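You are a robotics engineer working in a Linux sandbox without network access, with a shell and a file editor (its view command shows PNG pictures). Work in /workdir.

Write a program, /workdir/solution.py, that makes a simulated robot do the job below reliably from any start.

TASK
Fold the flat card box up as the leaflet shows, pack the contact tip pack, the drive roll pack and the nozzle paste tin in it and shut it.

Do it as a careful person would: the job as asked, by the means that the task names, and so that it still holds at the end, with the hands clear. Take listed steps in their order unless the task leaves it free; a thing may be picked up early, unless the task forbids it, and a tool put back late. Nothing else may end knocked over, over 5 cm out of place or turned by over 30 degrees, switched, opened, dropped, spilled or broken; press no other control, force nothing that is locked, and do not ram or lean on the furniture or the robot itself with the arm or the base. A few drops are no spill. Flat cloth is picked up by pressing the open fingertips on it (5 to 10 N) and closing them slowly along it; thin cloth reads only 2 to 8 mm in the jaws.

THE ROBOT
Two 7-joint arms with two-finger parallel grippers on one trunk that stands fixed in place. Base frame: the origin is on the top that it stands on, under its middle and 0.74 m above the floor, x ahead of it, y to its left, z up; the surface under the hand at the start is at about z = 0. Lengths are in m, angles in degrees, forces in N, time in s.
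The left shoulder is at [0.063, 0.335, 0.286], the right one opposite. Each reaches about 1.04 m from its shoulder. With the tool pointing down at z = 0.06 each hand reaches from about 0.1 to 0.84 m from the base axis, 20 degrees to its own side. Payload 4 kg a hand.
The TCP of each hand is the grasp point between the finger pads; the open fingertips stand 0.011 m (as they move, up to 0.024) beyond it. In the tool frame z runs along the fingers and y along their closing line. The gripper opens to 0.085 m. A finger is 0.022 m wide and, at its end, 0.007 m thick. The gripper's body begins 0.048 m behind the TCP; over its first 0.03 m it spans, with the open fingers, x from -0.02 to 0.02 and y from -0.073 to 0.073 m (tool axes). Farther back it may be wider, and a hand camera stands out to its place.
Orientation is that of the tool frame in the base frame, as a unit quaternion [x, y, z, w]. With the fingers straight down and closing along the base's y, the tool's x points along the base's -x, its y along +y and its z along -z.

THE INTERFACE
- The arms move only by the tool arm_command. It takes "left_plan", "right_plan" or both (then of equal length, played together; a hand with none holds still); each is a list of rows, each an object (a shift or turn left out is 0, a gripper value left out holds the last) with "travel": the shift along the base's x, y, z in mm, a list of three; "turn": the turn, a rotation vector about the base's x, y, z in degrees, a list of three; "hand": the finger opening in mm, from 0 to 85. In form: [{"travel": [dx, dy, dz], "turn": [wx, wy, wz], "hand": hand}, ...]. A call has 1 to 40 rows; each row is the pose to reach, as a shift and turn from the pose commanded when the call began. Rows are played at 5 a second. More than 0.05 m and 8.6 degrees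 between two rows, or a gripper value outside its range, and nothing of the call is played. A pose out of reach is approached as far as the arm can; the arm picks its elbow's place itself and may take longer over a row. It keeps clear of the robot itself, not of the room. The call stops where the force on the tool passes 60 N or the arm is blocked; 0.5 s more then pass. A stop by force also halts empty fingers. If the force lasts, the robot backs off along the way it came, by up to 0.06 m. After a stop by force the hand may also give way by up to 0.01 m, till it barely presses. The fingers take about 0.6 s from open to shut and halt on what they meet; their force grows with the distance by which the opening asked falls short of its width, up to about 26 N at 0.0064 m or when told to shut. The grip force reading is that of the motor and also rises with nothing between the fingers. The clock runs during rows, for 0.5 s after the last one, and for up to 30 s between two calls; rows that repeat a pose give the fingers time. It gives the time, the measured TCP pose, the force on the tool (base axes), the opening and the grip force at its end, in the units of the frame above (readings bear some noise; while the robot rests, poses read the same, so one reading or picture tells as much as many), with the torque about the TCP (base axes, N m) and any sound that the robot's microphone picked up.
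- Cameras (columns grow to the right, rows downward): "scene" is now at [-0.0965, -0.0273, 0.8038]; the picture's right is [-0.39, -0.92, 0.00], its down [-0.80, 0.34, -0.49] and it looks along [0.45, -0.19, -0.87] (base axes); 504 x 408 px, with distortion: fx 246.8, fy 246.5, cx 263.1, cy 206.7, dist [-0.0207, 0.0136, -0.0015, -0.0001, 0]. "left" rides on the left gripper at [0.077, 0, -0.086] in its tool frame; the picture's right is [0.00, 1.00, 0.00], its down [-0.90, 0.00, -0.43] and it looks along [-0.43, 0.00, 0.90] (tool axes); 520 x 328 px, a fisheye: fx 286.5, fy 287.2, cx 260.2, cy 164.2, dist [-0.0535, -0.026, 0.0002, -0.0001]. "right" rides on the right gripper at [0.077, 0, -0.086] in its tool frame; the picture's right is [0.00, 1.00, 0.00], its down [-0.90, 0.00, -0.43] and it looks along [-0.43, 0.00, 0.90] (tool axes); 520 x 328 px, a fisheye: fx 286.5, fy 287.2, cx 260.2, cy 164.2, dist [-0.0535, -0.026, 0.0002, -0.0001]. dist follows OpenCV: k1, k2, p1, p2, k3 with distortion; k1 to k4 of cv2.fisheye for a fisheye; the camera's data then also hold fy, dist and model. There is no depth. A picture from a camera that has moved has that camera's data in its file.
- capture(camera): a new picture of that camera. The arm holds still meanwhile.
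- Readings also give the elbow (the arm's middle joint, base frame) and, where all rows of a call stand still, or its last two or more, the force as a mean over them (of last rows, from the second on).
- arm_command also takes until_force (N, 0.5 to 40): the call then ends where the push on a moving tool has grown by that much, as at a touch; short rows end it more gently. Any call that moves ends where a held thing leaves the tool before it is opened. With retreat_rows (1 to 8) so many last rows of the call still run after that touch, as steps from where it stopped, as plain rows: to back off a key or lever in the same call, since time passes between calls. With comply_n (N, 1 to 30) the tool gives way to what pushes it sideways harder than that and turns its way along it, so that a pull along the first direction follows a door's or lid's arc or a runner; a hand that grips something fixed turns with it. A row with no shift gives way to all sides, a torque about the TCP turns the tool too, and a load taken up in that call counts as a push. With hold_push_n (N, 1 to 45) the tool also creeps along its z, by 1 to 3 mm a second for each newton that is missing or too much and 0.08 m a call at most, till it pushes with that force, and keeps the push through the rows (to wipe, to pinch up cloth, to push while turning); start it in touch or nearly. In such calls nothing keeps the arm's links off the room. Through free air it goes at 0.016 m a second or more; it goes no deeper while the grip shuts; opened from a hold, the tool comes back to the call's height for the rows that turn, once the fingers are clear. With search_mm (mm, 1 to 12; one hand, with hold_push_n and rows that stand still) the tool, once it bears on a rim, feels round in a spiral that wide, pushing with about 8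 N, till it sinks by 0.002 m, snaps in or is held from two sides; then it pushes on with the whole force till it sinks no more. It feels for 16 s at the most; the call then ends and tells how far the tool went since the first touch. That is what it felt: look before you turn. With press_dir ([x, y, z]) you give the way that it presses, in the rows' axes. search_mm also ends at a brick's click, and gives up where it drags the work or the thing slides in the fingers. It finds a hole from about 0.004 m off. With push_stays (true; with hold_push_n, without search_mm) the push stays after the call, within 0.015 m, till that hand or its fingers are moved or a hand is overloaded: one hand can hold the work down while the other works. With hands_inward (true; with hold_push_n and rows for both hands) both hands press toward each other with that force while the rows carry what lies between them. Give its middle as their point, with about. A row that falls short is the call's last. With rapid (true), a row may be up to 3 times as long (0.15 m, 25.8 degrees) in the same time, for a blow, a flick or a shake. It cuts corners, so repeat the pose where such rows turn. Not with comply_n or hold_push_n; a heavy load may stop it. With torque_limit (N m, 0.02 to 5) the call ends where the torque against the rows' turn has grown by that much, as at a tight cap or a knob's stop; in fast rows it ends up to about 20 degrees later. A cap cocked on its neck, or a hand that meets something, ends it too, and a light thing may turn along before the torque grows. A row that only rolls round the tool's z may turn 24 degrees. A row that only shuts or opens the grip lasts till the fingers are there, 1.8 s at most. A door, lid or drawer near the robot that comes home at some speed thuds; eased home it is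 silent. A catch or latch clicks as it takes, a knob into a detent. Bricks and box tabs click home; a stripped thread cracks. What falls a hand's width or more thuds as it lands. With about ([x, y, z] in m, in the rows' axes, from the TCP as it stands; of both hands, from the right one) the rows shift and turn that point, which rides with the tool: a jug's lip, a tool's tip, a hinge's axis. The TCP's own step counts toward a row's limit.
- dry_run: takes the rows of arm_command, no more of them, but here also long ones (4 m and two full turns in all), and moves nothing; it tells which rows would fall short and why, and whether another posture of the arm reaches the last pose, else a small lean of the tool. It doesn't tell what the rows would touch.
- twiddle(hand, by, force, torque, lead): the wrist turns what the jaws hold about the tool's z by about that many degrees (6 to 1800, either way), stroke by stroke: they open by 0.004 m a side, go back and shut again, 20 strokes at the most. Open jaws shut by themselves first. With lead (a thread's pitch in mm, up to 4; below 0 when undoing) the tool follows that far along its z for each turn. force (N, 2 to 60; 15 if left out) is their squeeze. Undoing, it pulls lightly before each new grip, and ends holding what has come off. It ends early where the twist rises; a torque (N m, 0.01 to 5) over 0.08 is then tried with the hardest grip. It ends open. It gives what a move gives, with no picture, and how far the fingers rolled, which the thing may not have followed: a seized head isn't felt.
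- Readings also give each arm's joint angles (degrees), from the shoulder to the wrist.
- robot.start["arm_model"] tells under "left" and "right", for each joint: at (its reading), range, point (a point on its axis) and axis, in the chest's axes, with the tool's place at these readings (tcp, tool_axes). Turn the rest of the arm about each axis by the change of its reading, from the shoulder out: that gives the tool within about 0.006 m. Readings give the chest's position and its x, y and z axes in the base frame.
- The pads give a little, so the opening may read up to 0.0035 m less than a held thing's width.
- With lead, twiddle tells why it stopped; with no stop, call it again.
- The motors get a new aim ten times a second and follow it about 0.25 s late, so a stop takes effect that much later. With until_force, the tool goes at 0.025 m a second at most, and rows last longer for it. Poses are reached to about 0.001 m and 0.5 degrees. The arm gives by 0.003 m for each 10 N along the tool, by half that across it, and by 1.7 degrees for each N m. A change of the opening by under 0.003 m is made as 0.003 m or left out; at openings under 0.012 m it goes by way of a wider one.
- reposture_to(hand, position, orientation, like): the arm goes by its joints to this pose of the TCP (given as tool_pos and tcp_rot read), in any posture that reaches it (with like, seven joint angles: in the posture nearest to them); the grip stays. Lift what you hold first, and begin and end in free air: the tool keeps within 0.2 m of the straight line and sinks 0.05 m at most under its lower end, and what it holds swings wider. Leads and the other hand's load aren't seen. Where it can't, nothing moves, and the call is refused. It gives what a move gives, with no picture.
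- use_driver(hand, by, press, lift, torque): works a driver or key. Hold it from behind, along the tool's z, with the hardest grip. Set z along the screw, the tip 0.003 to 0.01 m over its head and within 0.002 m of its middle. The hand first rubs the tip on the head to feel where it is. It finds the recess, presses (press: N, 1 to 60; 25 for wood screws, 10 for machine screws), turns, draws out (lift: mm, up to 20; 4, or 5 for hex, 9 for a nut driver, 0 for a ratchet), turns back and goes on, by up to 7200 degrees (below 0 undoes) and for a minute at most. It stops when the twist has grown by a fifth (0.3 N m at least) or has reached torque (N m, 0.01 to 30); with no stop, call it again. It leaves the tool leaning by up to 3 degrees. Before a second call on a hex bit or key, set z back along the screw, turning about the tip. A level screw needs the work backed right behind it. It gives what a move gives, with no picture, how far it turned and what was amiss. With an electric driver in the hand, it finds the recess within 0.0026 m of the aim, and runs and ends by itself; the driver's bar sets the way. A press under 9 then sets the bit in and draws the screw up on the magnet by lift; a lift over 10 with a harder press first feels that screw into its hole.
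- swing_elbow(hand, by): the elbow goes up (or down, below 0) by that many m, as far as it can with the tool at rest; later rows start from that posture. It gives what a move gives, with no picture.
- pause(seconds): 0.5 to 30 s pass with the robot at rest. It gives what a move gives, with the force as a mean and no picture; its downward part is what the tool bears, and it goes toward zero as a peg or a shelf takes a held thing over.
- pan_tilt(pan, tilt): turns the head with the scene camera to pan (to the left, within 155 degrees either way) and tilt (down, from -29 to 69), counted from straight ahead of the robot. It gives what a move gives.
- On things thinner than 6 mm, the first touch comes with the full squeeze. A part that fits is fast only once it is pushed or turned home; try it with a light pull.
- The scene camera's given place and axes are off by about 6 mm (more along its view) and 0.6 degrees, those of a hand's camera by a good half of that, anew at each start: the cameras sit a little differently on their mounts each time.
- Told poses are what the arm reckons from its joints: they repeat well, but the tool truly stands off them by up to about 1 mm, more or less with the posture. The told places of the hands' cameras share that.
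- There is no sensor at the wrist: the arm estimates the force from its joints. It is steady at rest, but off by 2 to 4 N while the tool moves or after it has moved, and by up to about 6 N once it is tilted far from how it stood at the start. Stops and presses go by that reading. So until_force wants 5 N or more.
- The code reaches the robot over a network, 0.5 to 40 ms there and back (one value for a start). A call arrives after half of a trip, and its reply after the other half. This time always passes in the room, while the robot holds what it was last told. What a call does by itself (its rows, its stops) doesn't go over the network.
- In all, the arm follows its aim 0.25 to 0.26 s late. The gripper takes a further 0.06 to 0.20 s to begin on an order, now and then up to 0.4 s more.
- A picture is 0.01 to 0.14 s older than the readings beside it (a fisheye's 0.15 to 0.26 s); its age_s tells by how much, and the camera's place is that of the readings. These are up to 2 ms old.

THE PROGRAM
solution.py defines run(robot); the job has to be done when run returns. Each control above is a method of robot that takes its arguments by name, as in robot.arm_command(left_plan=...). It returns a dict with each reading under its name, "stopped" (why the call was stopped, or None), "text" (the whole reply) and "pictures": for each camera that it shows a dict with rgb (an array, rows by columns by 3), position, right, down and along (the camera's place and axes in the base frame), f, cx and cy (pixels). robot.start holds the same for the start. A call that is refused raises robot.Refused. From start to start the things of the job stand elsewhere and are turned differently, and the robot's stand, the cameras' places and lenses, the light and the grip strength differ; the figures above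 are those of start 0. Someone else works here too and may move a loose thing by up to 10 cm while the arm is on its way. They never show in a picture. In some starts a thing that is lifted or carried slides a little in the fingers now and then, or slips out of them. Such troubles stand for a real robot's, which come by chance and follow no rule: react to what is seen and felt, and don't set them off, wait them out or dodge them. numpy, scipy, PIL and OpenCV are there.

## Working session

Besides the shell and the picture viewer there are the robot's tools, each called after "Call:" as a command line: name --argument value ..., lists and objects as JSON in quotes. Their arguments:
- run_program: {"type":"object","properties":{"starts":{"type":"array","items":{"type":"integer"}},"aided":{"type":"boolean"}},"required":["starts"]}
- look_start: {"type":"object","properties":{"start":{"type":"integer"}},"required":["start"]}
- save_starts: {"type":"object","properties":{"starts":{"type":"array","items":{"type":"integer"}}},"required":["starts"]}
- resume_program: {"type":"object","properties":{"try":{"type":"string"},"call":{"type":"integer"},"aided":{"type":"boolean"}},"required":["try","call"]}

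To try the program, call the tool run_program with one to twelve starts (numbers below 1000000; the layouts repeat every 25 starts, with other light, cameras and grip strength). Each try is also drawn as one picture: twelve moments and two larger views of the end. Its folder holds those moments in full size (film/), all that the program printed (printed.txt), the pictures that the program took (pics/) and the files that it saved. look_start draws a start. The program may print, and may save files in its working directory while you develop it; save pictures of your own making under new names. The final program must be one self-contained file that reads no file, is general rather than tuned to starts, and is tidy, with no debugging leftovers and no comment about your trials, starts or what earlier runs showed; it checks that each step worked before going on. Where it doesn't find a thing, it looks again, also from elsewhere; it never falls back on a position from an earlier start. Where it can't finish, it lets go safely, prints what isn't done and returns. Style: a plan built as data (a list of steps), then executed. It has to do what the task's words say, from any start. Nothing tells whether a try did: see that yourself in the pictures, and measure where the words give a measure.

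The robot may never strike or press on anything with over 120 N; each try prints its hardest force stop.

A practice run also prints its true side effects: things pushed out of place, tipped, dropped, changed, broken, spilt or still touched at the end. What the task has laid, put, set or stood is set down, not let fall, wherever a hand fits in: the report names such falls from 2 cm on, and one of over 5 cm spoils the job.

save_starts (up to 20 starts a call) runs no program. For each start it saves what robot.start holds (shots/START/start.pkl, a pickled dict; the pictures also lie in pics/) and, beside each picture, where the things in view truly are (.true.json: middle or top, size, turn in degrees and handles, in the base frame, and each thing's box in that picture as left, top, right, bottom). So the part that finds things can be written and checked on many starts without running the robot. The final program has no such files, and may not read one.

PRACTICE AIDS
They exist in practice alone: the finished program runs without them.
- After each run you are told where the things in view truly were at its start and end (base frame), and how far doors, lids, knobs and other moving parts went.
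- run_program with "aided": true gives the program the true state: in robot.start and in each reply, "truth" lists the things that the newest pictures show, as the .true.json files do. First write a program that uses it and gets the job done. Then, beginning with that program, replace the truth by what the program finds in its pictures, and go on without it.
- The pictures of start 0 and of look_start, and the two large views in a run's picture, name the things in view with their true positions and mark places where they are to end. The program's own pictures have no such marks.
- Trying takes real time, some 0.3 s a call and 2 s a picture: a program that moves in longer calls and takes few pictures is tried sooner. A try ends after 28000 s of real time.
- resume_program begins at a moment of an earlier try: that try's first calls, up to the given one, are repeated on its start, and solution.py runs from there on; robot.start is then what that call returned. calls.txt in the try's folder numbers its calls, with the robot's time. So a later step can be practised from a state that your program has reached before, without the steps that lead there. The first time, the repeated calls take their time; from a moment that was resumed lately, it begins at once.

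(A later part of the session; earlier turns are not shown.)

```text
Done: fold the back wall up and lay the lid back
Done: fold the lid's flap
Done: fold the lid's left wing
Done: fold the lid's right wing
Done: pack the contact tip pack
Done: pack the drive roll pack
Done: pack the nozzle paste tin
Done: shut the lid and tuck it in

start 264596: the program ran to its end; ended at 1066 s after 686 calls; force stops 0; side effects: none; picture: runs/108_start264596/film.png
truly, at the start (base frame, m): flat card box middle [0.286, -0.297, 0.002], turned 32.0 degrees; contact tip pack middle [0.618, -0.59, 0.009], turned 107.0 degrees; flat card box inside top [0.285, -0.296, 0.003], turned 32.0 degrees; drive roll pack middle [0.428, -0.588, 0.009], turned 65.0 degrees; nozzle paste tin middle [0.453, -0.678, 0.01], turned -154.0 degrees; leaflet middle [0.461, -0.061, 0.133], turned -56.0 degrees; flat card box right back ear middle [0.326, -0.15, 0.002], turned to 0.0 degrees (shut 90.0, open 0.0); flat card box right lid wing middle [0.262, -0.07, 0.002], turned to 0.0 degrees (shut 90.0, open 0.0); flat card box right side middle [0.381, -0.236, 0.002], turned to -0.0 degrees (shut 90.0, open 0.0); flat card box lid middle [0.177, -0.127, 0.002], turned to 0.0 degrees (shut 90.0, open 0.0); flat card box back wall middle [0.23, -0.21, 0.002], turned to -0.0 degrees (shut 90.0, open 0.0); flat card box lid flap middle [0.127, -0.049, 0.002], turned to 0.0 degrees (shut 90.0, open 0.0); flat card box left front ear middle [0.245, -0.444, 0.002], turned to -0.0 degrees (shut 90.0, open 0.0); flat card box right front ear middle [0.436, -0.323, 0.002], turned to -0.0 degrees (shut 90.0, open 0.0); flat card box left lid wing middle [0.09, -0.179, 0.002], turned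 to 0.0 degrees (shut 90.0, open 0.0); flat card box inner wall middle [0.373, -0.434, 0.002], turned to -0.0 degrees (shut 90.0, open 0.0)
truly, at the end (base frame, m): flat card box middle [0.337, -0.349, 0.002], turned 158.0 degrees; leaflet middle [0.461, -0.061, 0.133], turned -56.0 degrees; flat card box wall top middle [0.364, -0.28, 0.055], turned to 80.6 degrees (shut 90.0, open 0.0)
truly, parts that move: flat card box right back ear turns from 90 (shut) to 0 (open) degrees: 0 at the start, -76.4 to 172 on the way, 90.4 at the end; flat card box right lid wing turns from 90 (shut) to 0 (open) degrees: 0 at the start, 0 to 158.4 on the way, 92.7 at the end; flat card box right side turns from 90 (shut) to 0 (open) degrees: -0 at the start, -0 to 160.4 on the way, 90.1 at the end; flat card box lid turns from 90 (shut) to 0 (open) degrees: 0 at the start, -0.6 to 92.4 on the way, 92.4 at the end; flat card box back wall turns from 90 (shut) to 0 (open) degrees: -0 at the start, -0.4 to 90.5 on the way, 87.7 at the end; flat card box lid flap turns from 90 (shut) to 0 (open) degrees: 0 at the start, -21.2 to 120.7 on the way, 87.4 at the end; flat card box left front ear turns from 90 (shut) to 0 (open) degrees: -0 at the start, -73.1 to 172.1 on the way, 89.6 at the end; flat card box right front ear turns from 90 (shut) to 0 (open) degrees: -0 at the start, -76.4 to 172.1 on the way, 89.6 at the end
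Done: raise the right side
Done: raise the left side
Done: fold the right back ear in
Done: fold the left back ear in
Done: fold the right front ear in
Done: fold the left front ear in
Done: roll the front wall over the ears and lock it
Done: bend the lid's flap up as a handle
Done: fold the back wall up and lay the lid back
Done: fold the lid's left wing
Done: fold the lid's flap
Done: fold the lid's right wing
Done: pack the contact tip pack
Done: pack the drive roll pack
Setback: the fingers did not close on the nozzle paste tin
Once more: pack the nozzle paste tin
Done: pack the nozzle paste tin
Done: shut the lid and tuck it in

start 722542: the program ran to its end; ended at 1289 s after 854 calls; force stops 0; side effects: none; picture: runs/108_start722542/film.png
truly, at the start (base frame, m): flat card box middle [0.172, -0.17, 0.002], turned 162.0 degrees; contact tip pack middle [0.203, 0.308, 0.009], turned 42.0 degrees; flat card box inside top [0.171, -0.171, 0.003], turned 162.0 degrees; drive roll pack middle [0.208, 0.163, 0.009], turned -157.0 degrees; nozzle paste tin middle [0.037, 0.095, 0.01], turned -129.0 degrees; flat card box left front ear middle [0.311, -0.108, 0.002], turned to -0.0 degrees (shut 90.0, open 0.0); flat card box inner wall middle [0.223, -0.015, 0.002], turned to -0.0 degrees (shut 90.0, open 0.0); flat card box wall top middle [0.214, -0.043, 0.002], turned to -0.0 degrees (shut 90.0, open 0.0); flat card box left side middle [0.279, -0.206, 0.002], turned to -0.0 degrees (shut 90.0, open 0.0); flat card box front wall middle [0.204, -0.072, 0.002], turned to -0.0 degrees (shut 90.0, open 0.0); flat card box left back ear middle [0.246, -0.303, 0.002], turned to 0.0 degrees (shut 90.0, open 0.0); flat card box right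 front ear middle [0.097, -0.037, 0.002], turned to -0.0 degrees (shut 90.0, open 0.0)
truly, at the end (base frame, m): flat card box middle [0.235, -0.293, 0.002], turned 4.0 degrees; flat card box back wall middle [0.23, -0.215, 0.028], turned to 87.7 degrees (shut 90.0, open 0.0); flat card box lid middle [0.235, -0.286, 0.054], turned to 92.8 degrees (shut 90.0, open 0.0); flat card box right lid wing middle [0.316, -0.284, 0.034], turned to 91.9 degrees (shut 90.0, open 0.0); flat card box right side middle [0.321, -0.287, 0.028], turned to 90.6 degrees (shut 90.0, open 0.0); flat card box left lid wing middle [0.154, -0.294, 0.034], turned to 93.2 degrees (shut 90.0, open 0.0); flat card box left side middle [0.149, -0.298, 0.028], turned to 90.4 degrees (shut 90.0, open 0.0); flat card box wall top middle [0.24, -0.366, 0.055], turned to 80.2 degrees (shut 90.0, open 0.0)
truly, parts that move: flat card box left front ear turns from 90 (shut) to 0 (open) degrees: -0 at the start, -74.5 to 172.1 on the way, 89.6 at the end; flat card box inner wall turns from 90 (shut) to 0 (open) degrees: -0 at the start, -0 to 108.8 on the way, 98.9 at the end; flat card box wall top turns from 90 (shut) to 0 (open) degrees: -0 at the start, -0 to 92 on the way, 80.2 at the end; flat card box left side turns from 90 (shut) to 0 (open) degrees: -0 at the start, -0 to 159.8 on the way, 90.4 at the end; flat card box front wall turns from 90 (shut) to 0 (open) degrees: -0 at the start, -0 to 90.5 on the way, 89.6 at the end; flat card box left back ear turns from 90 (shut) to 0 (open) degrees: 0 at the start, -74.4 to 172.1 on the way, 90.2 at the end; flat card box right front ear turns from 90 (shut) to 0 (open) degrees: -0 at the start, -71.9 to 172.1 on the way, 89.6 at the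 end; flat card box left lid wing turns from 90 (shut) to 0 (open) degrees: 0 at the start, 0 to 157.9 on the way, 93.2 at the end
Done: raise the right side
Done: raise the left side
Done: fold the left back ear in
Done: fold the right front ear in
Done: fold the left front ear in
Done: fold the right back ear in
Done: roll the front wall over the ears and lock it
Done: bend the lid's flap up as a handle
Done: fold the back wall up and lay the lid back
Done: fold the lid's flap
Setback: the box is not where it was
Once more: fold the lid's right wing
Done: fold the lid's right wing
Done: fold the lid's left wing
Done: pack the contact tip pack
Done: pack the drive roll pack
Done: pack the nozzle paste tin
Done: shut the lid and tuck it in

start 507582: the program ran to its end; ended at 945 s after 622 calls; force stops 0; side effects: none; picture: runs/108_start507582/film.png
truly, at the start (base frame, m): flat card box middle [0.283, -0.417, 0.002], turned 28.0 degrees; contact tip pack middle [0.497, -0.547, 0.009], turned -136.0 degrees; flat card box inside top [0.282, -0.416, 0.003], turned 28.0 degrees; drive roll pack middle [0.608, -0.633, 0.009], turned 99.0 degrees; nozzle paste tin middle [0.424, -0.653, 0.01], turned -11.0 degrees; leaflet middle [0.538, -0.102, 0.133], turned -32.0 degrees; flat card box inner wall middle [0.359, -0.561, 0.002], turned to -0.0 degrees (shut 90.0, open 0.0); flat card box wall top middle [0.345, -0.535, 0.002], turned to -0.0 degrees (shut 90.0, open 0.0); flat card box front wall middle [0.331, -0.509, 0.002], turned to -0.0 degrees (shut 90.0, open 0.0); flat card box right front ear middle [0.431, -0.455, 0.002], turned to -0.0 degrees (shut 90.0, open 0.0); flat card box right lid wing middle [0.276, -0.189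, 0.002], turned to 0.0 degrees (shut 90.0, open 0.0); flat card box left front ear middle [0.231, -0.561, 0.002], turned to -0.0 degrees (shut 90.0, open 0.0); flat card box right back ear middle [0.334, -0.274, 0.002], turned to 0.0 degrees (shut 90.0, open 0.0); flat card box lid flap middle [0.144, -0.158, 0.002], turned to 0.0 degrees (shut 90.0, open 0.0); flat card box right side middle [0.382, -0.364, 0.002], turned to -0.0 degrees (shut 90.0, open 0.0); flat card box lid middle [0.188, -0.24, 0.002], turned to 0.0 degrees (shut 90.0, open 0.0)
truly, at the end (base frame, m): flat card box inside top [0.449, -0.353, 0.003], turned 72.0 degrees; leaflet middle [0.538, -0.102, 0.133], turned -32.0 degrees; flat card box left side middle [0.424, -0.436, 0.028], turned to 91.2 degrees (shut 90.0, open 0.0); flat card box wall top middle [0.52, -0.376, 0.055], turned to 80.8 degrees (shut 90.0, open 0.0); flat card box lid middle [0.444, -0.352, 0.052], turned to 94.0 degrees (shut 90.0, open 0.0); flat card box inner wall middle [0.516, -0.375, 0.029], turned to 98.3 degrees (shut 90.0, open 0.0); flat card box lid flap middle [0.512, -0.374, 0.028], turned to 85.8 degrees (shut 90.0, open 0.0); flat card box front wall middle [0.523, -0.377, 0.028], turned to 89.5 degrees (shut 90.0, open 0.0); flat card box back wall middle [0.376, -0.33, 0.028], turned to 87.8 degrees (shut 90.0, open 0.0)
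truly, parts that move: flat card box inner wall turns from 90 (shut) to 0 (open) degrees: -0 at the start, -0 to 108.9 on the way, 98.3 at the end; flat card box wall top turns from 90 (shut) to 0 (open) degrees: -0 at the start, -0 to 98.1 on the way, 80.8 at the end; flat card box front wall turns from 90 (shut) to 0 (open) degrees: -0 at the start, -0.1 to 91.1 on the way, 89.5 at the end; flat card box right front ear turns from 90 (shut) to 0 (open) degrees: -0 at the start, -72.1 to 172.1 on the way, 89.6 at the end; flat card box right lid wing turns from 90 (shut) to 0 (open) degrees: 0 at the start, 0 to 160.1 on the way, 93.6 at the end; flat card box left front ear turns from 90 (shut) to 0 (open) degrees: -0 at the start, -73.4 to 172 on the way, 89.6 at the end; flat card box right back ear turns from 90 (shut) to 0 (open) degrees: 0 at the start, -72 to 172.1 on the way, 90.7 at the end; flat card box lid flap turns from 90 (shut) to 0 (open) degrees: 0 at the start, -21.1 to 120.9 on the way, 85.8 at the end
Done: raise the right side
Done: raise the left side
Done: fold the right front ear in
Done: fold the left front ear in
Done: fold the left back ear in
Done: fold the right back ear in
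Done: roll the front wall over the ears and lock it
Done: bend the lid's flap up as a handle
Done: fold the back wall up and lay the lid back
Done: fold the lid's flap
Done: fold the lid's right wing
Done: fold the lid's left wing
Done: pack the contact tip pack
Done: pack the drive roll pack
Done: pack the nozzle paste tin
Done: shut the lid and tuck it in

start 855476: the program ran to its end; ended at 1302 s after 848 calls; force stops 0; side effects: none; picture: runs/108_start855476/film.png
truly, at the start (base frame, m): flat card box middle [0.166, 0.147, 0.002], turned 174.0 degrees; contact tip pack middle [0.255, 0.374, 0.009], turned -73.0 degrees; flat card box inside top [0.166, 0.146, 0.003], turned 174.0 degrees; drive roll pack middle [0.205, 0.482, 0.009], turned -174.0 degrees; nozzle paste tin middle [0.211, 0.615, 0.01], turned 180.0 degrees; flat card box left side middle [0.278, 0.136, 0.002], turned to -0.0 degrees (shut 90.0, open 0.0); flat card box left back ear middle [0.268, 0.034, 0.002], turned to 0.0 degrees (shut 90.0, open 0.0); flat card box left front ear middle [0.288, 0.238, 0.002], turned to -0.0 degrees (shut 90.0, open 0.0); flat card box left lid wing middle [0.247, -0.066, 0.002], turned to 0.0 degrees (shut 90.0, open 0.0); flat card box back wall middle [0.155, 0.045, 0.002], turned to -0.0 degrees (shut 90.0, open 0.0); flat card box front wall middle [0.176, 0.25, 0.002], turned to -0.0 degrees (shut 90.0, open 0.0); flat card box wall top middle [0.179, 0.28, 0.002], turned to -0.0 degrees (shut 90.0, open 0.0); flat card box lid middle [0.145, -0.053, 0.002], turned to 0.0 degrees (shut 90.0, open 0.0); flat card box inner wall middle [0.182, 0.309, 0.002], turned to -0.0 degrees (shut 90.0, open 0.0)
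truly, at the end (base frame, m): flat card box middle [0.23, -0.111, 0.002], turned -177.0 degrees; flat card box wall top middle [0.227, -0.037, 0.055], turned to 79.9 degrees (shut 90.0, open 0.0); flat card box front wall middle [0.227, -0.034, 0.028], turned to 89.6 degrees (shut 90.0, open 0.0); flat card box inner wall middle [0.227, -0.041, 0.03], turned to 99.2 degrees (shut 90.0, open 0.0); flat card box lid flap middle [0.227, -0.045, 0.03], turned to 86.7 degrees (shut 90.0, open 0.0); flat card box left side middle [0.316, -0.107, 0.028], turned to 89.9 degrees (shut 90.0, open 0.0); flat card box lid middle [0.23, -0.118, 0.053], turned to 93.1 degrees (shut 90.0, open 0.0); flat card box right side middle [0.143, -0.114, 0.028], turned to 89.7 degrees (shut 90.0, open 0.0); flat card box back wall middle [0.233, -0.188, 0.028], turned to 87.7 degrees (shut 90.0, open 0.0)
truly, parts that move: flat card box left side turns from 90 (shut) to 0 (open) degrees: -0 at the start, -0 to 159.5 on the way, 89.9 at the end; flat card box left back ear turns from 90 (shut) to 0 (open) degrees: 0 at the start, -73.5 to 172.1 on the way, 90.4 at the end; flat card box left front ear turns from 90 (shut) to 0 (open) degrees: -0 at the start, -73.6 to 172.1 on the way, 89.6 at the end; flat card box left lid wing turns from 90 (shut) to 0 (open) degrees: 0 at the start, 0 to 158.3 on the way, 92.6 at the end; flat card box back wall turns from 90 (shut) to 0 (open) degrees: -0 at the start, -0.5 to 90.5 on the way, 87.7 at the end; flat card box front wall turns from 90 (shut) to 0 (open) degrees: -0 at the start, -0 to 90.5 on the way, 89.6 at the end; flat card box wall top turns from 90 (shut) to 0 (open) degrees: -0 at the start, -0 to 95.8 on the way, 79.9 at the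 end; flat card box lid turns from 90 (shut) to 0 (open) degrees: 0 at the start, -0.6 to 93.1 on the way, 93.1 at the end
Setback: the box is not where it was
Setback: the box is not where it was
Done: raise the right side
Done: raise the left side
Done: fold the left front ear in
Done: fold the left back ear in
Done: fold the right front ear in
Done: fold the right back ear in
Done: roll the front wall over the ears and lock it
Done: bend the lid's flap up as a handle
Done: fold the back wall up and lay the lid back
Done: fold the lid's right wing
Done: fold the lid's flap
Done: fold the lid's left wing
Done: pack the contact tip pack
Done: pack the drive roll pack
Done: pack the nozzle paste tin
Done: shut the lid and tuck it in

start 621456: the program ran to its end; ended at 1097 s after 717 calls; force stops 0; side effects: none; picture: runs/108_start621456/film.png
truly, at the start (base frame, m): flat card box middle [0.294, -0.431, 0.002], turned 17.0 degrees; contact tip pack middle [0.444, -0.634, 0.009], turned -123.0 degrees; flat card box inside top [0.294, -0.43, 0.003], turned 17.0 degrees; drive roll pack middle [0.516, -0.5, 0.009], turned -87.0 degrees; nozzle paste tin middle [0.558, -0.682, 0.01], turned -128.0 degrees; leaflet middle [0.455, -0.09, 0.133], turned -63.0 degrees; flat card box inner wall middle [0.342, -0.587, 0.002], turned to -0.0 degrees (shut 90.0, open 0.0); flat card box right front ear middle [0.432, -0.496, 0.002], turned to -0.0 degrees (shut 90.0, open 0.0); flat card box wall top middle [0.333, -0.559, 0.002], turned to -0.0 degrees (shut 90.0, open 0.0); flat card box front wall middle [0.325, -0.53, 0.002], turned to -0.0 degrees (shut 90.0, open 0.0); flat card box right lid wing middle [0.332, -0.206, 0.002],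 turned to 0.0 degrees (shut 90.0, open 0.0); flat card box right side middle [0.402, -0.398, 0.002], turned to -0.0 degrees (shut 90.0, open 0.0); flat card box left front ear middle [0.216, -0.563, 0.002], turned to -0.0 degrees (shut 90.0, open 0.0); flat card box lid flap middle [0.207, -0.15, 0.002], turned to 0.0 degrees (shut 90.0, open 0.0); flat card box lid middle [0.235, -0.239, 0.002], turned to 0.0 degrees (shut 90.0, open 0.0); flat card box left side middle [0.186, -0.465, 0.002], turned to -0.0 degrees (shut 90.0, open 0.0)
truly, at the end (base frame, m): flat card box wall top middle [0.179, -0.054, 0.055], turned to 81.6 degrees (shut 90.0, open 0.0); flat card box front wall middle [0.177, -0.051, 0.028], turned to 89.5 degrees (shut 90.0, open 0.0); flat card box inner wall middle [0.18, -0.058, 0.029], turned to 97.6 degrees (shut 90.0, open 0.0); flat card box lid flap middle [0.182, -0.062, 0.032], turned to 87.4 degrees (shut 90.0, open 0.0); flat card box left side middle [0.288, -0.085, 0.028], turned to 90.0 degrees (shut 90.0, open 0.0); flat card box lid middle [0.212, -0.128, 0.054], turned to 92.3 degrees (shut 90.0, open 0.0); leaflet middle [0.455, -0.09, 0.133], turned -63.0 degrees; flat card box back wall middle [0.241, -0.192, 0.028], turned to 87.7 degrees (shut 90.0, open 0.0); flat card box right side middle [0.131, -0.157, 0.028], turned to 90.5 degrees (shut 90.0, open 0.0)
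truly, parts that move: flat card box inner wall turns from 90 (shut) to 0 (open) degrees: -0 at the start, -0 to 109 on the way, 97.6 at the end; flat card box right front ear turns from 90 (shut) to 0 (open) degrees: -0 at the start, -73.2 to 172 on the way, 89.6 at the end; flat card box wall top turns from 90 (shut) to 0 (open) degrees: -0 at the start, -0 to 96.9 on the way, 81.6 at the end; flat card box front wall turns from 90 (shut) to 0 (open) degrees: -0 at the start, -0.1 to 90.5 on the way, 89.5 at the end; flat card box right lid wing turns from 90 (shut) to 0 (open) degrees: 0 at the start, 0 to 157.6 on the way, 92.2 at the end; flat card box right side turns from 90 (shut) to 0 (open) degrees: -0 at the start, -0 to 159.4 on the way, 90.5 at the end; flat card box left front ear turns from 90 (shut) to 0 (open) degrees: -0 at the start, -72.9 to 172 on the way, 89.6 at the end; flat card box lid flap turns from 90 (shut) to 0 (open) degrees: 0 at the start, -21.1 to 120.4 on the way, 87.4 at the end
Done: raise the right side
Done: raise the left side
Done: fold the left back ear in
Done: fold the right back ear in
Done: fold the right front ear in
Done: fold the left front ear in
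Done: roll the front wall over the ears and lock it
Done: bend the lid's flap up as a handle
Done: fold the back wall up and lay the lid back
Done: fold the lid's left wing
Done: fold the lid's flap
Done: fold the lid's right wing
Setback: the contact tip pack is not where it was
Once more: pack the contact tip pack
Done: pack the contact tip pack
Done: pack the drive roll pack
Done: pack the nozzle paste tin
Done: shut the lid and tuck it in

start 179050: the program ran to its end; ended at 1208 s after 800 calls; force stops 0; side effects: none; picture: runs/108_start179050/film.png
truly, at the start (base frame, m): flat card box middle [0.186, -0.211, 0.002], turned 45.0 degrees; contact tip pack middle [0.438, -0.366, 0.009], turned -162.0 degrees; flat card box inside top [0.184, -0.21, 0.003], turned 45.0 degrees; drive roll pack middle [0.445, -0.519, 0.009], turned 74.0 degrees; nozzle paste tin middle [0.328, -0.471, 0.01], turned 32.0 degrees; leaflet middle [0.347, -0.036, 0.133], turned -48.0 degrees; flat card box right side middle [0.266, -0.132, 0.002], turned to -0.0 degrees (shut 90.0, open 0.0); flat card box inner wall middle [0.3, -0.327, 0.002], turned to -0.0 degrees (shut 90.0, open 0.0); flat card box right front ear middle [0.338, -0.205, 0.002], turned to -0.0 degrees (shut 90.0, open 0.0); flat card box right back ear middle [0.194, -0.059, 0.002], turned to 0.0 degrees (shut 90.0, open 0.0); flat card box wall top middle [0.279, -0.306, 0.002], turned to -0.0 degrees (shut 90.0, open 0.0); flat card box front wall middle [0.258, -0.285, 0.002], turned to -0.0 degrees (shut 90.0, open 0.0); flat card box right lid wing middle [0.114, 0.006, 0.002], turned to 0.0 degrees (shut 90.0, open 0.0); flat card box left front ear middle [0.178,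 -0.364, 0.002], turned to -0.0 degrees (shut 90.0, open 0.0); flat card box back wall middle [0.113, -0.138, 0.002], turned to -0.0 degrees (shut 90.0, open 0.0)
truly, at the end (base frame, m): flat card box middle [0.296, -0.367, 0.002], turned -111.0 degrees; leaflet middle [0.347, -0.036, 0.133], turned -48.0 degrees; flat card box right side middle [0.266, -0.448, 0.028], turned to 90.7 degrees (shut 90.0, open 0.0); flat card box back wall middle [0.369, -0.394, 0.028], turned to 87.7 degrees (shut 90.0, open 0.0); flat card box lid middle [0.303, -0.369, 0.055], turned to 92.1 degrees (shut 90.0, open 0.0); flat card box left side middle [0.327, -0.286, 0.028], turned to 89.8 degrees (shut 90.0, open 0.0); flat card box wall top middle [0.227, -0.341, 0.055], turned to 79.6 degrees (shut 90.0, open 0.0); flat card box lid flap middle [0.235, -0.344, 0.033], turned to 87.7 degrees (shut 90.0, open 0.0); flat card box front wall middle [0.224, -0.34, 0.028], turned to 89.6 degrees (shut 90.0, open 0.0)
truly, parts that move: flat card box right side turns from 90 (shut) to 0 (open) degrees: -0 at the start, -0 to 158.6 on the way, 90.7 at the end; flat card box inner wall turns from 90 (shut) to 0 (open) degrees: -0 at the start, -0 to 109.5 on the way, 99.5 at the end; flat card box right front ear turns from 90 (shut) to 0 (open) degrees: -0 at the start, -70.9 to 172.1 on the way, 89.6 at the end; flat card box right back ear turns from 90 (shut) to 0 (open) degrees: 0 at the start, -70.8 to 172 on the way, 90.8 at the end; flat card box wall top turns from 90 (shut) to 0 (open) degrees: -0 at the start, -0 to 91.6 on the way, 79.6 at the end; flat card box front wall turns from 90 (shut) to 0 (open) degrees: -0 at the start, -0 to 90.5 on the way, 89.6 at the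 end; flat card box right lid wing turns from 90 (shut) to 0 (open) degrees: 0 at the start, 0 to 158.1 on the way, 92.7 at the end; flat card box left front ear turns from 90 (shut) to 0 (open) degrees: -0 at the start, -72.2 to 172.1 on the way, 89.6 at the end
Done: raise the right side
Setback: the fingers did not close on the contact tip pack
Setback: the drive roll pack is not where it was
Done: set the nozzle paste tin aside
Once more: set the contact tip pack aside
Done: set the contact tip pack aside
Once more: set the drive roll pack aside
Done: set the drive roll pack aside
Done: raise the left side
Done: fold the left back ear in
Done: fold the right back ear in
Done: fold the right front ear in
Done: fold the left front ear in
Done: roll the front wall over the ears and lock it
Done: bend the lid's flap up as a handle
Done: fold the back wall up and lay the lid back
Done: fold the lid's flap
Done: fold the lid's left wing
Done: fold the lid's right wing
Done: pack the contact tip pack
Done: pack the drive roll pack
Done: pack the nozzle paste tin
Done: shut the lid and tuck it in

start 810854: the program ran to its end; ended at 1117 s after 670 calls; force stops 0; side effects: none; picture: runs/108_start810854/film.png
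truly, at the start (base frame, m): flat card box middle [0.312, -0.304, 0.002], turned 65.0 degrees; contact tip pack middle [0.554, -0.432, 0.009], turned -88.0 degrees; flat card box inside top [0.31, -0.303, 0.003], turned 65.0 degrees; drive roll pack middle [0.451, -0.591, 0.009], turned 137.0 degrees; nozzle paste tin middle [0.393, -0.641, 0.01], turned 107.0 degrees; leaflet middle [0.486, -0.093, 0.133], turned -48.0 degrees; flat card box left front ear middle [0.357, -0.449, 0.002], turned to -0.0 degrees (shut 90.0, open 0.0); flat card box inner wall middle [0.459, -0.372, 0.002], turned to -0.0 degrees (shut 90.0, open 0.0); flat card box wall top middle [0.432, -0.359, 0.002], turned to -0.0 degrees (shut 90.0, open 0.0); flat card box front wall middle [0.405, -0.347, 0.002], turned to -0.0 degrees (shut 90.0, open 0.0); flat card box left side middle [0.264, -0.406, 0.002], turned to -0.0 degrees (shut 90.0, open 0.0); flat card box right front ear middle [0.452, -0.244, 0.002], turned to -0.0 degrees (shut 90.0, open 0.0); flat card box right side middle [0.359, -0.201, 0.002], turned to -0.0 degrees (shut 90.0, open 0.0); flat card box left back ear middle [0.171, -0.363, 0.002], turned to 0.0 degrees (shut 90.0, open 0.0); flat card box right back ear middle [0.266, -0.158, 0.002], turned to 0.0 degrees (shut 90.0, open 0.0); flat card box back wall middle [0.218, -0.26, 0.002], turned to -0.0 degrees (shut 90.0, open 0.0)
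truly, at the end (base frame, m): flat card box middle [0.27, -0.241, 0.002], turned -168.0 degrees; flat card box lid middle [0.271, -0.248, 0.054], turned to 92.4 degrees (shut 90.0, open 0.0); flat card box wall top middle [0.254, -0.169, 0.055], turned to 79.9 degrees (shut 90.0, open 0.0); flat card box lid flap middle [0.256, -0.177, 0.032], turned to 87.3 degrees (shut 90.0, open 0.0); flat card box back wall middle [0.286, -0.317, 0.028], turned to 87.7 degrees (shut 90.0, open 0.0); flat card box right lid wing middle [0.192, -0.262, 0.034], turned to 93.0 degrees (shut 90.0, open 0.0); flat card box left side middle [0.354, -0.222, 0.028], turned to 90.7 degrees (shut 90.0, open 0.0); flat card box inner wall middle [0.255, -0.173, 0.03], turned to 99.2 degrees (shut 90.0, open 0.0); flat card box front wall middle [0.254, -0.166, 0.028], turned to 89.6 degrees (shut 90.0, open 0.0); flat card box right side middle [0.185, -0.259, 0.028], turned to 89.9 degrees (shut 90.0, open 0.0); leaflet middle [0.486, -0.093, 0.133], turned -48.0 degrees
truly, parts that move: flat card box left front ear turns from 90 (shut) to 0 (open) degrees: -0 at the start, -72.3 to 172 on the way, 89.6 at the end; flat card box inner wall turns from 90 (shut) to 0 (open) degrees: -0 at the start, -0 to 109.4 on the way, 99.2 at the end; flat card box wall top turns from 90 (shut) to 0 (open) degrees: -0 at the start, -0 to 91.5 on the way, 79.9 at the end; flat card box front wall turns from 90 (shut) to 0 (open) degrees: -0 at the start, -0.1 to 91.2 on the way, 89.6 at the end; flat card box left side turns from 90 (shut) to 0 (open) degrees: -0 at the start, -0 to 159.1 on the way, 90.7 at the end; flat card box right front ear turns from 90 (shut) to 0 (open) degrees: -0 at the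 start, -70.5 to 172 on the way, 89.6 at the end; flat card box right side turns from 90 (shut) to 0 (open) degrees: -0 at the start, -0 to 158.5 on the way, 89.9 at the end; flat card box left back ear turns from 90 (shut) to 0 (open) degrees: 0 at the start, -72.2 to 172 on the way, 90.4 at the end
Done: raise the right side
Done: raise the left side
Done: fold the right back ear in
Done: fold the left front ear in
Done: fold the right front ear in
Done: fold the left back ear in
Done: roll the front wall over the ears and lock it
Done: bend the lid's flap up as a handle
Done: fold the back wall up and lay the lid back
Done: fold the lid's left wing
Done: fold the lid's flap
Done: fold the lid's right wing
Done: pack the contact tip pack
Setback: the fingers did not close on the drive roll pack
Once more: pack the drive roll pack
Done: pack the drive roll pack
Done: pack the nozzle paste tin
Done: shut the lid and tuck it in

start 433488: the program ran to its end; ended at 1194 s after 782 calls; force stops 0; side effects: none; picture: runs/108_start433488/film.png
truly, at the start (base frame, m): flat card box middle [0.085, -0.167, 0.002], turned -177.0 degrees; contact tip pack middle [0.155, 0.272, 0.009], turned 142.0 degrees; flat card box inside top [0.085, -0.168, 0.003], turned -177.0 degrees; drive roll pack middle [0.246, 0.243, 0.009], turned -83.0 degrees; nozzle paste tin middle [0.131, 0.107, 0.01], turned -119.0 degrees; flat card box left front ear middle [0.193, -0.059, 0.002], turned to -0.0 degrees (shut 90.0, open 0.0); flat card box left side middle [0.198, -0.161, 0.002], turned to -0.0 degrees (shut 90.0, open 0.0); flat card box inner wall middle [0.077, -0.004, 0.002], turned to -0.0 degrees (shut 90.0, open 0.0); flat card box wall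 top middle [0.078, -0.034, 0.002], turned to -0.0 degrees (shut 90.0, open 0.0); flat card box front wall middle [0.08, -0.063, 0.002], turned to -0.0 degrees (shut 90.0, open 0.0); flat card box left back ear middle [0.203, -0.263, 0.002], turned to 0.0 degrees (shut 90.0, open 0.0)
truly, at the end (base frame, m): flat card box middle [0.187, -0.134, 0.002], turned -50.0 degrees; flat card box right lid wing middle [0.242, -0.194, 0.035], turned to 92.8 degrees (shut 90.0, open 0.0); flat card box right side middle [0.242, -0.201, 0.028], turned to 89.9 degrees (shut 90.0, open 0.0); flat card box lid middle [0.193, -0.129, 0.055], turned to 92.0 degrees (shut 90.0, open 0.0); flat card box wall top middle [0.13, -0.181, 0.055], turned to 81.1 degrees (shut 90.0, open 0.0); flat card box lid flap middle [0.137, -0.175, 0.033], turned to 87.7 degrees (shut 90.0, open 0.0); flat card box inner wall middle [0.133, -0.178, 0.029], turned to 98.1 degrees (shut 90.0, open 0.0); flat card box back wall middle [0.247, -0.084, 0.028], turned to 87.7 degrees (shut 90.0, open 0.0); flat card box front wall middle [0.128, -0.183, 0.028], turned to 89.5 degrees (shut 90.0, open 0.0); flat card box left lid wing middle [0.138, -0.069, 0.035], turned to 92.1 degrees (shut 90.0, open 0.0); flat card box left side middle [0.132, -0.067, 0.028], turned to 90.0 degrees (shut 90.0, open 0.0)
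truly, parts that move: flat card box left front ear turns from 90 (shut) to 0 (open) degrees: -0 at the start, -72.9 to 172 on the way, 89.6 at the end; flat card box left side turns from 90 (shut) to 0 (open) degrees: -0 at the start, -0 to 159.3 on the way, 90 at the end; flat card box inner wall turns from 90 (shut) to 0 (open) degrees: -0 at the start, -0 to 108.9 on the way, 98.1 at the end; flat card box wall top turns from 90 (shut) to 0 (open) degrees: -0 at the start, -0 to 96.9 on the way, 81.1 at the end; flat card box front wall turns from 90 (shut) to 0 (open) degrees: -0 at the start, -0 to 90.5 on the way, 89.5 at the end; flat card box left back ear turns from 90 (shut) to 0 (open) degrees: 0 at the start, -72.9 to 172 on the way, 90.4 at the end; flat card box left lid wing turns from 90 (shut) to 0 (open) degrees: 0 at the start, 0 to 158.5 on the way, 92.1 at the end; flat card box lid flap turns from 90 (shut) to 0 (open) degrees: 0 at the start, -21.3 to 119.4 on the way, 87.7 at the end
Done: raise the left side
Done: raise the right side
Done: fold the left back ear in
Done: fold the left front ear in
Done: fold the right front ear in
Done: fold the right back ear in
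Done: roll the front wall over the ears and lock it
Done: bend the lid's flap up as a handle
Done: fold the back wall up and lay the lid back
Done: fold the lid's flap
Done: fold the lid's left wing
Done: fold the lid's right wing
Done: pack the contact tip pack
Done: pack the drive roll pack
Setback: the arm stopped (right hand): the held thing left the tool; the commanded pose is now the measured one
Once more: pack the nozzle paste tin
Done: pack the nozzle paste tin
Done: shut the lid and tuck it in

start 446673: the program ran to its end; ended at 1089 s after 681 calls; force stops 0; side effects: none; picture: runs/108_start446673/film.png
truly, at the start (base frame, m): flat card box middle [0.285, -0.389, 0.002], turned 67.0 degrees; contact tip pack middle [0.421, -0.58, 0.009], turned 138.0 degrees; flat card box inside top [0.283, -0.389, 0.003], turned 67.0 degrees; drive roll pack middle [0.578, -0.458, 0.009], turned 43.0 degrees; nozzle paste tin middle [0.557, -0.653, 0.01], turned 24.0 degrees; leaflet middle [0.43, -0.158, 0.133], turned -42.0 degrees; flat card box left front ear middle [0.336, -0.533, 0.002], turned to -0.0 degrees (shut 90.0, open 0.0); flat card box inner wall middle [0.435, -0.452, 0.002], turned to -0.0 degrees (shut 90.0, open 0.0); flat card box wall top middle [0.408, -0.441, 0.002], turned to -0.0 degrees (shut 90.0, open 0.0); flat card box front wall middle [0.38, -0.429, 0.002], turned to -0.0 degrees (shut 90.0, open 0.0); flat card box left side middle [0.241, -0.494, 0.002], turned to -0.0 degrees (shut 90.0, open 0.0); flat card box right front ear middle [0.423, -0.325, 0.002], turned to -0.0 degrees (shut 90.0, open 0.0); flat card box left back ear middle [0.147, -0.454, 0.002], turned to 0.0 degrees (shut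 90.0, open 0.0)
truly, at the end (base frame, m): flat card box middle [0.302, -0.36, 0.002], turned -129.0 degrees; leaflet middle [0.43, -0.158, 0.133], turned -42.0 degrees; flat card box wall top middle [0.245, -0.314, 0.055], turned to 82.1 degrees (shut 90.0, open 0.0); flat card box front wall middle [0.242, -0.312, 0.028], turned to 89.5 degrees (shut 90.0, open 0.0); flat card box inner wall middle [0.248, -0.316, 0.029], turned to 97.1 degrees (shut 90.0, open 0.0); flat card box left side middle [0.356, -0.292, 0.028], turned to 90.3 degrees (shut 90.0, open 0.0); flat card box lid flap middle [0.251, -0.319, 0.032], turned to 87.2 degrees (shut 90.0, open 0.0); flat card box lid middle [0.308, -0.364, 0.054], turned to 92.5 degrees (shut 90.0, open 0.0)
truly, parts that move: flat card box left front ear turns from 90 (shut) to 0 (open) degrees: -0 at the start, -71.7 to 172 on the way, 89.6 at the end; flat card box inner wall turns from 90 (shut) to 0 (open) degrees: -0 at the start, -0 to 108.4 on the way, 97.1 at the end; flat card box wall top turns from 90 (shut) to 0 (open) degrees: -0 at the start, -0 to 97.7 on the way, 82.1 at the end; flat card box front wall turns from 90 (shut) to 0 (open) degrees: -0 at the start, -0.1 to 91.2 on the way, 89.5 at the end; flat card box left side turns from 90 (shut) to 0 (open) degrees: -0 at the start, -0 to 158.9 on the way, 90.3 at the end; flat card box right front ear turns from 90 (shut) to 0 (open) degrees: -0 at the start, -75.1 to 172 on the way, 89.6 at the end; flat card box left back ear turns from 90 (shut) to 0 (open) degrees: 0 at the start, -71.6 to 172 on the way, 90.5 at the end; flat card box right side turns from 90 (shut) to 0 (open) degrees: -0 at the start, -0 to 159.9 on the way, 90.5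 at the end
Done: raise the left side
Done: raise the right side
Done: fold the right back ear in
Done: fold the left front ear in
Done: fold the left back ear in
Done: fold the right front ear in
Done: roll the front wall over the ears and lock it
Done: bend the lid's flap up as a handle
Done: set the contact tip pack aside
Done: set the drive roll pack aside
Done: fold the back wall up and lay the lid back
Done: fold the lid's right wing
Done: fold the lid's flap
Done: fold the lid's left wing
Done: pack the contact tip pack
Done: pack the drive roll pack
Done: pack the nozzle paste tin
Done: shut the lid and tuck it in
```

```bash
cd /workdir; export OMP_NUM_THREADS=1 OPENBLAS_NUM_THREADS=1; cat dev/ends.py | head -30; python3 dev/ends.py 108
```

```text
import sys,glob,cv2,numpy as np
D=sorted(glob.glob(f'/workdir/runs/{sys.argv[1]}_start*'),key=lambda d:int(d.split('start')[1])); ims=[]
for d in D:
    f=sorted(glob.glob(d+'/pics/*_scene.png'),key=lambda p:int(p.split('/')[-1].split('_')[0]))[-1]
    ls=[p for p in sorted(glob.glob(d+'/film/*'))]
    im=cv2.imread(d+'/film.png')[600:1000,70:570]
    im=cv2.resize(im,(400,320),interpolation=cv2.INTER_AREA); cv2.putText(im,d.split('start')[1],(5,20),0,.7,(0,0,255),2); ims.append(im)
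while len(ims)%4: ims.append(0*ims[0])
cv2.imwrite('/workdir/pics/ends.png',np.vstack([np.hstack(ims[k:k+4]) for k in range(0,len(ims),4)]))
```

View /workdir/pics/ends.png

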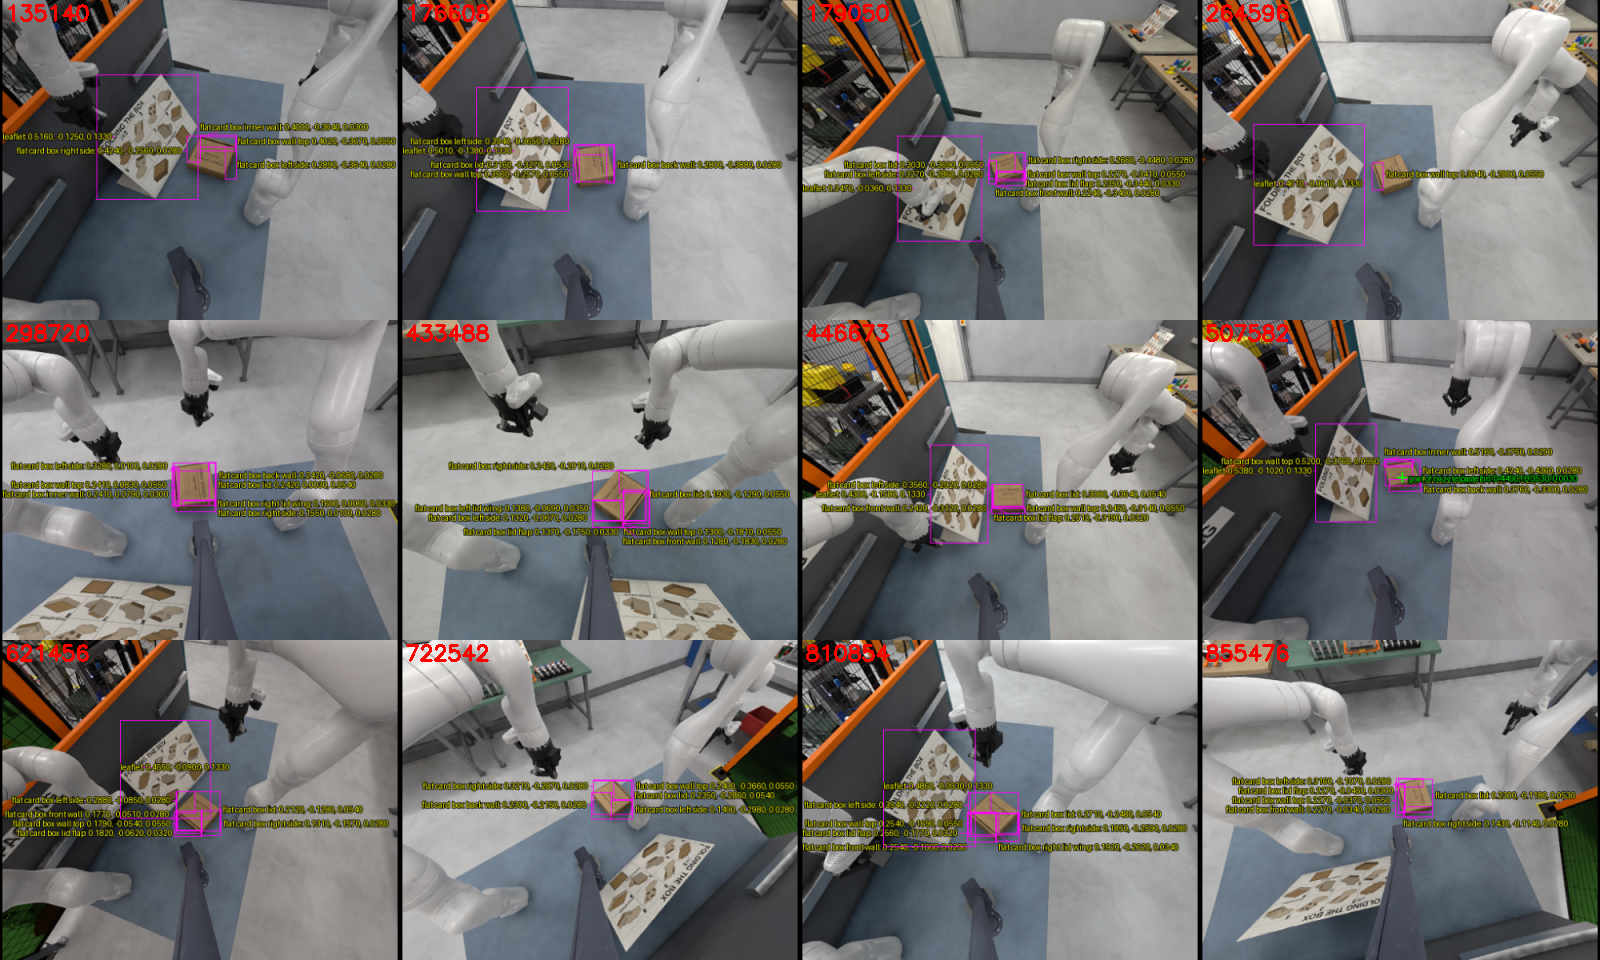

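```bash
cd /workdir && cmp solution.py final_v5.py && echo same && wc -l solution.py && python3 -m py_compile solution.py && echo compiled && grep -nE "open\(|pickle|truth|\.save|imwrite|np\.load|TODO|DEBUG|debug" solution.py | head; sed -n 1,60p solution.py; ls runs | tail -20
```

```text
same
2496 solution.py
compiled
"""Fold a flat mailer box, pack three spares in it and shut it.

Lengths are in mm and angles in degrees. A pose is a 4x4 matrix; that of a hand has its origin
at the tip of the shut fingers. The box frame lies under the middle of the box's floor, with y
toward the lid.
"""
import re
from contextlib import suppress
from dataclasses import dataclass, field, replace
from functools import cached_property
from itertools import compress, product

import cv2
import numpy as np
from scipy import linalg, ndimage, optimize
from scipy.spatial.transform import Rotation

X, Y, Z = np.eye(3)
HANDS = ("left", "right")
OTHER = {"left": "right", "right": "left"}


class Trouble(Exception):
    """A step did not go as it should."""


class OutOfReach(Trouble):
    """The robot would not go all the way."""


class NoRoute(Trouble):
    """No way through free air was found."""


# ---------------------------------------------------------------- geometry

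def vec(*values):
    return np.array(values, float)


def norm(v):
    return np.sqrt(np.einsum("...i,...i", v, v))


def unit(v):
    return v / norm(v)[..., None]


def cos_sin(angle):
    return np.cos(np.radians(angle)), np.sin(np.radians(angle))


def turn(axis, angle):
    return cv2.Rodrigues(unit(axis) * np.radians(angle))[0]


def pose(place, axes=np.eye(3)):
    result = np.eye(4)
    result[:3, :3], result[:3, 3] = axes, place
    return result
106_start212
106_start5003
107_start134
107_start2026
107_start217
107_start385943
107_start5003
107_start7156
108_start135140
108_start176608
108_start179050
108_start264596
108_start298720
108_start433488
108_start446673
108_start507582
108_start621456
108_start722542
108_start810854
108_start855476
```

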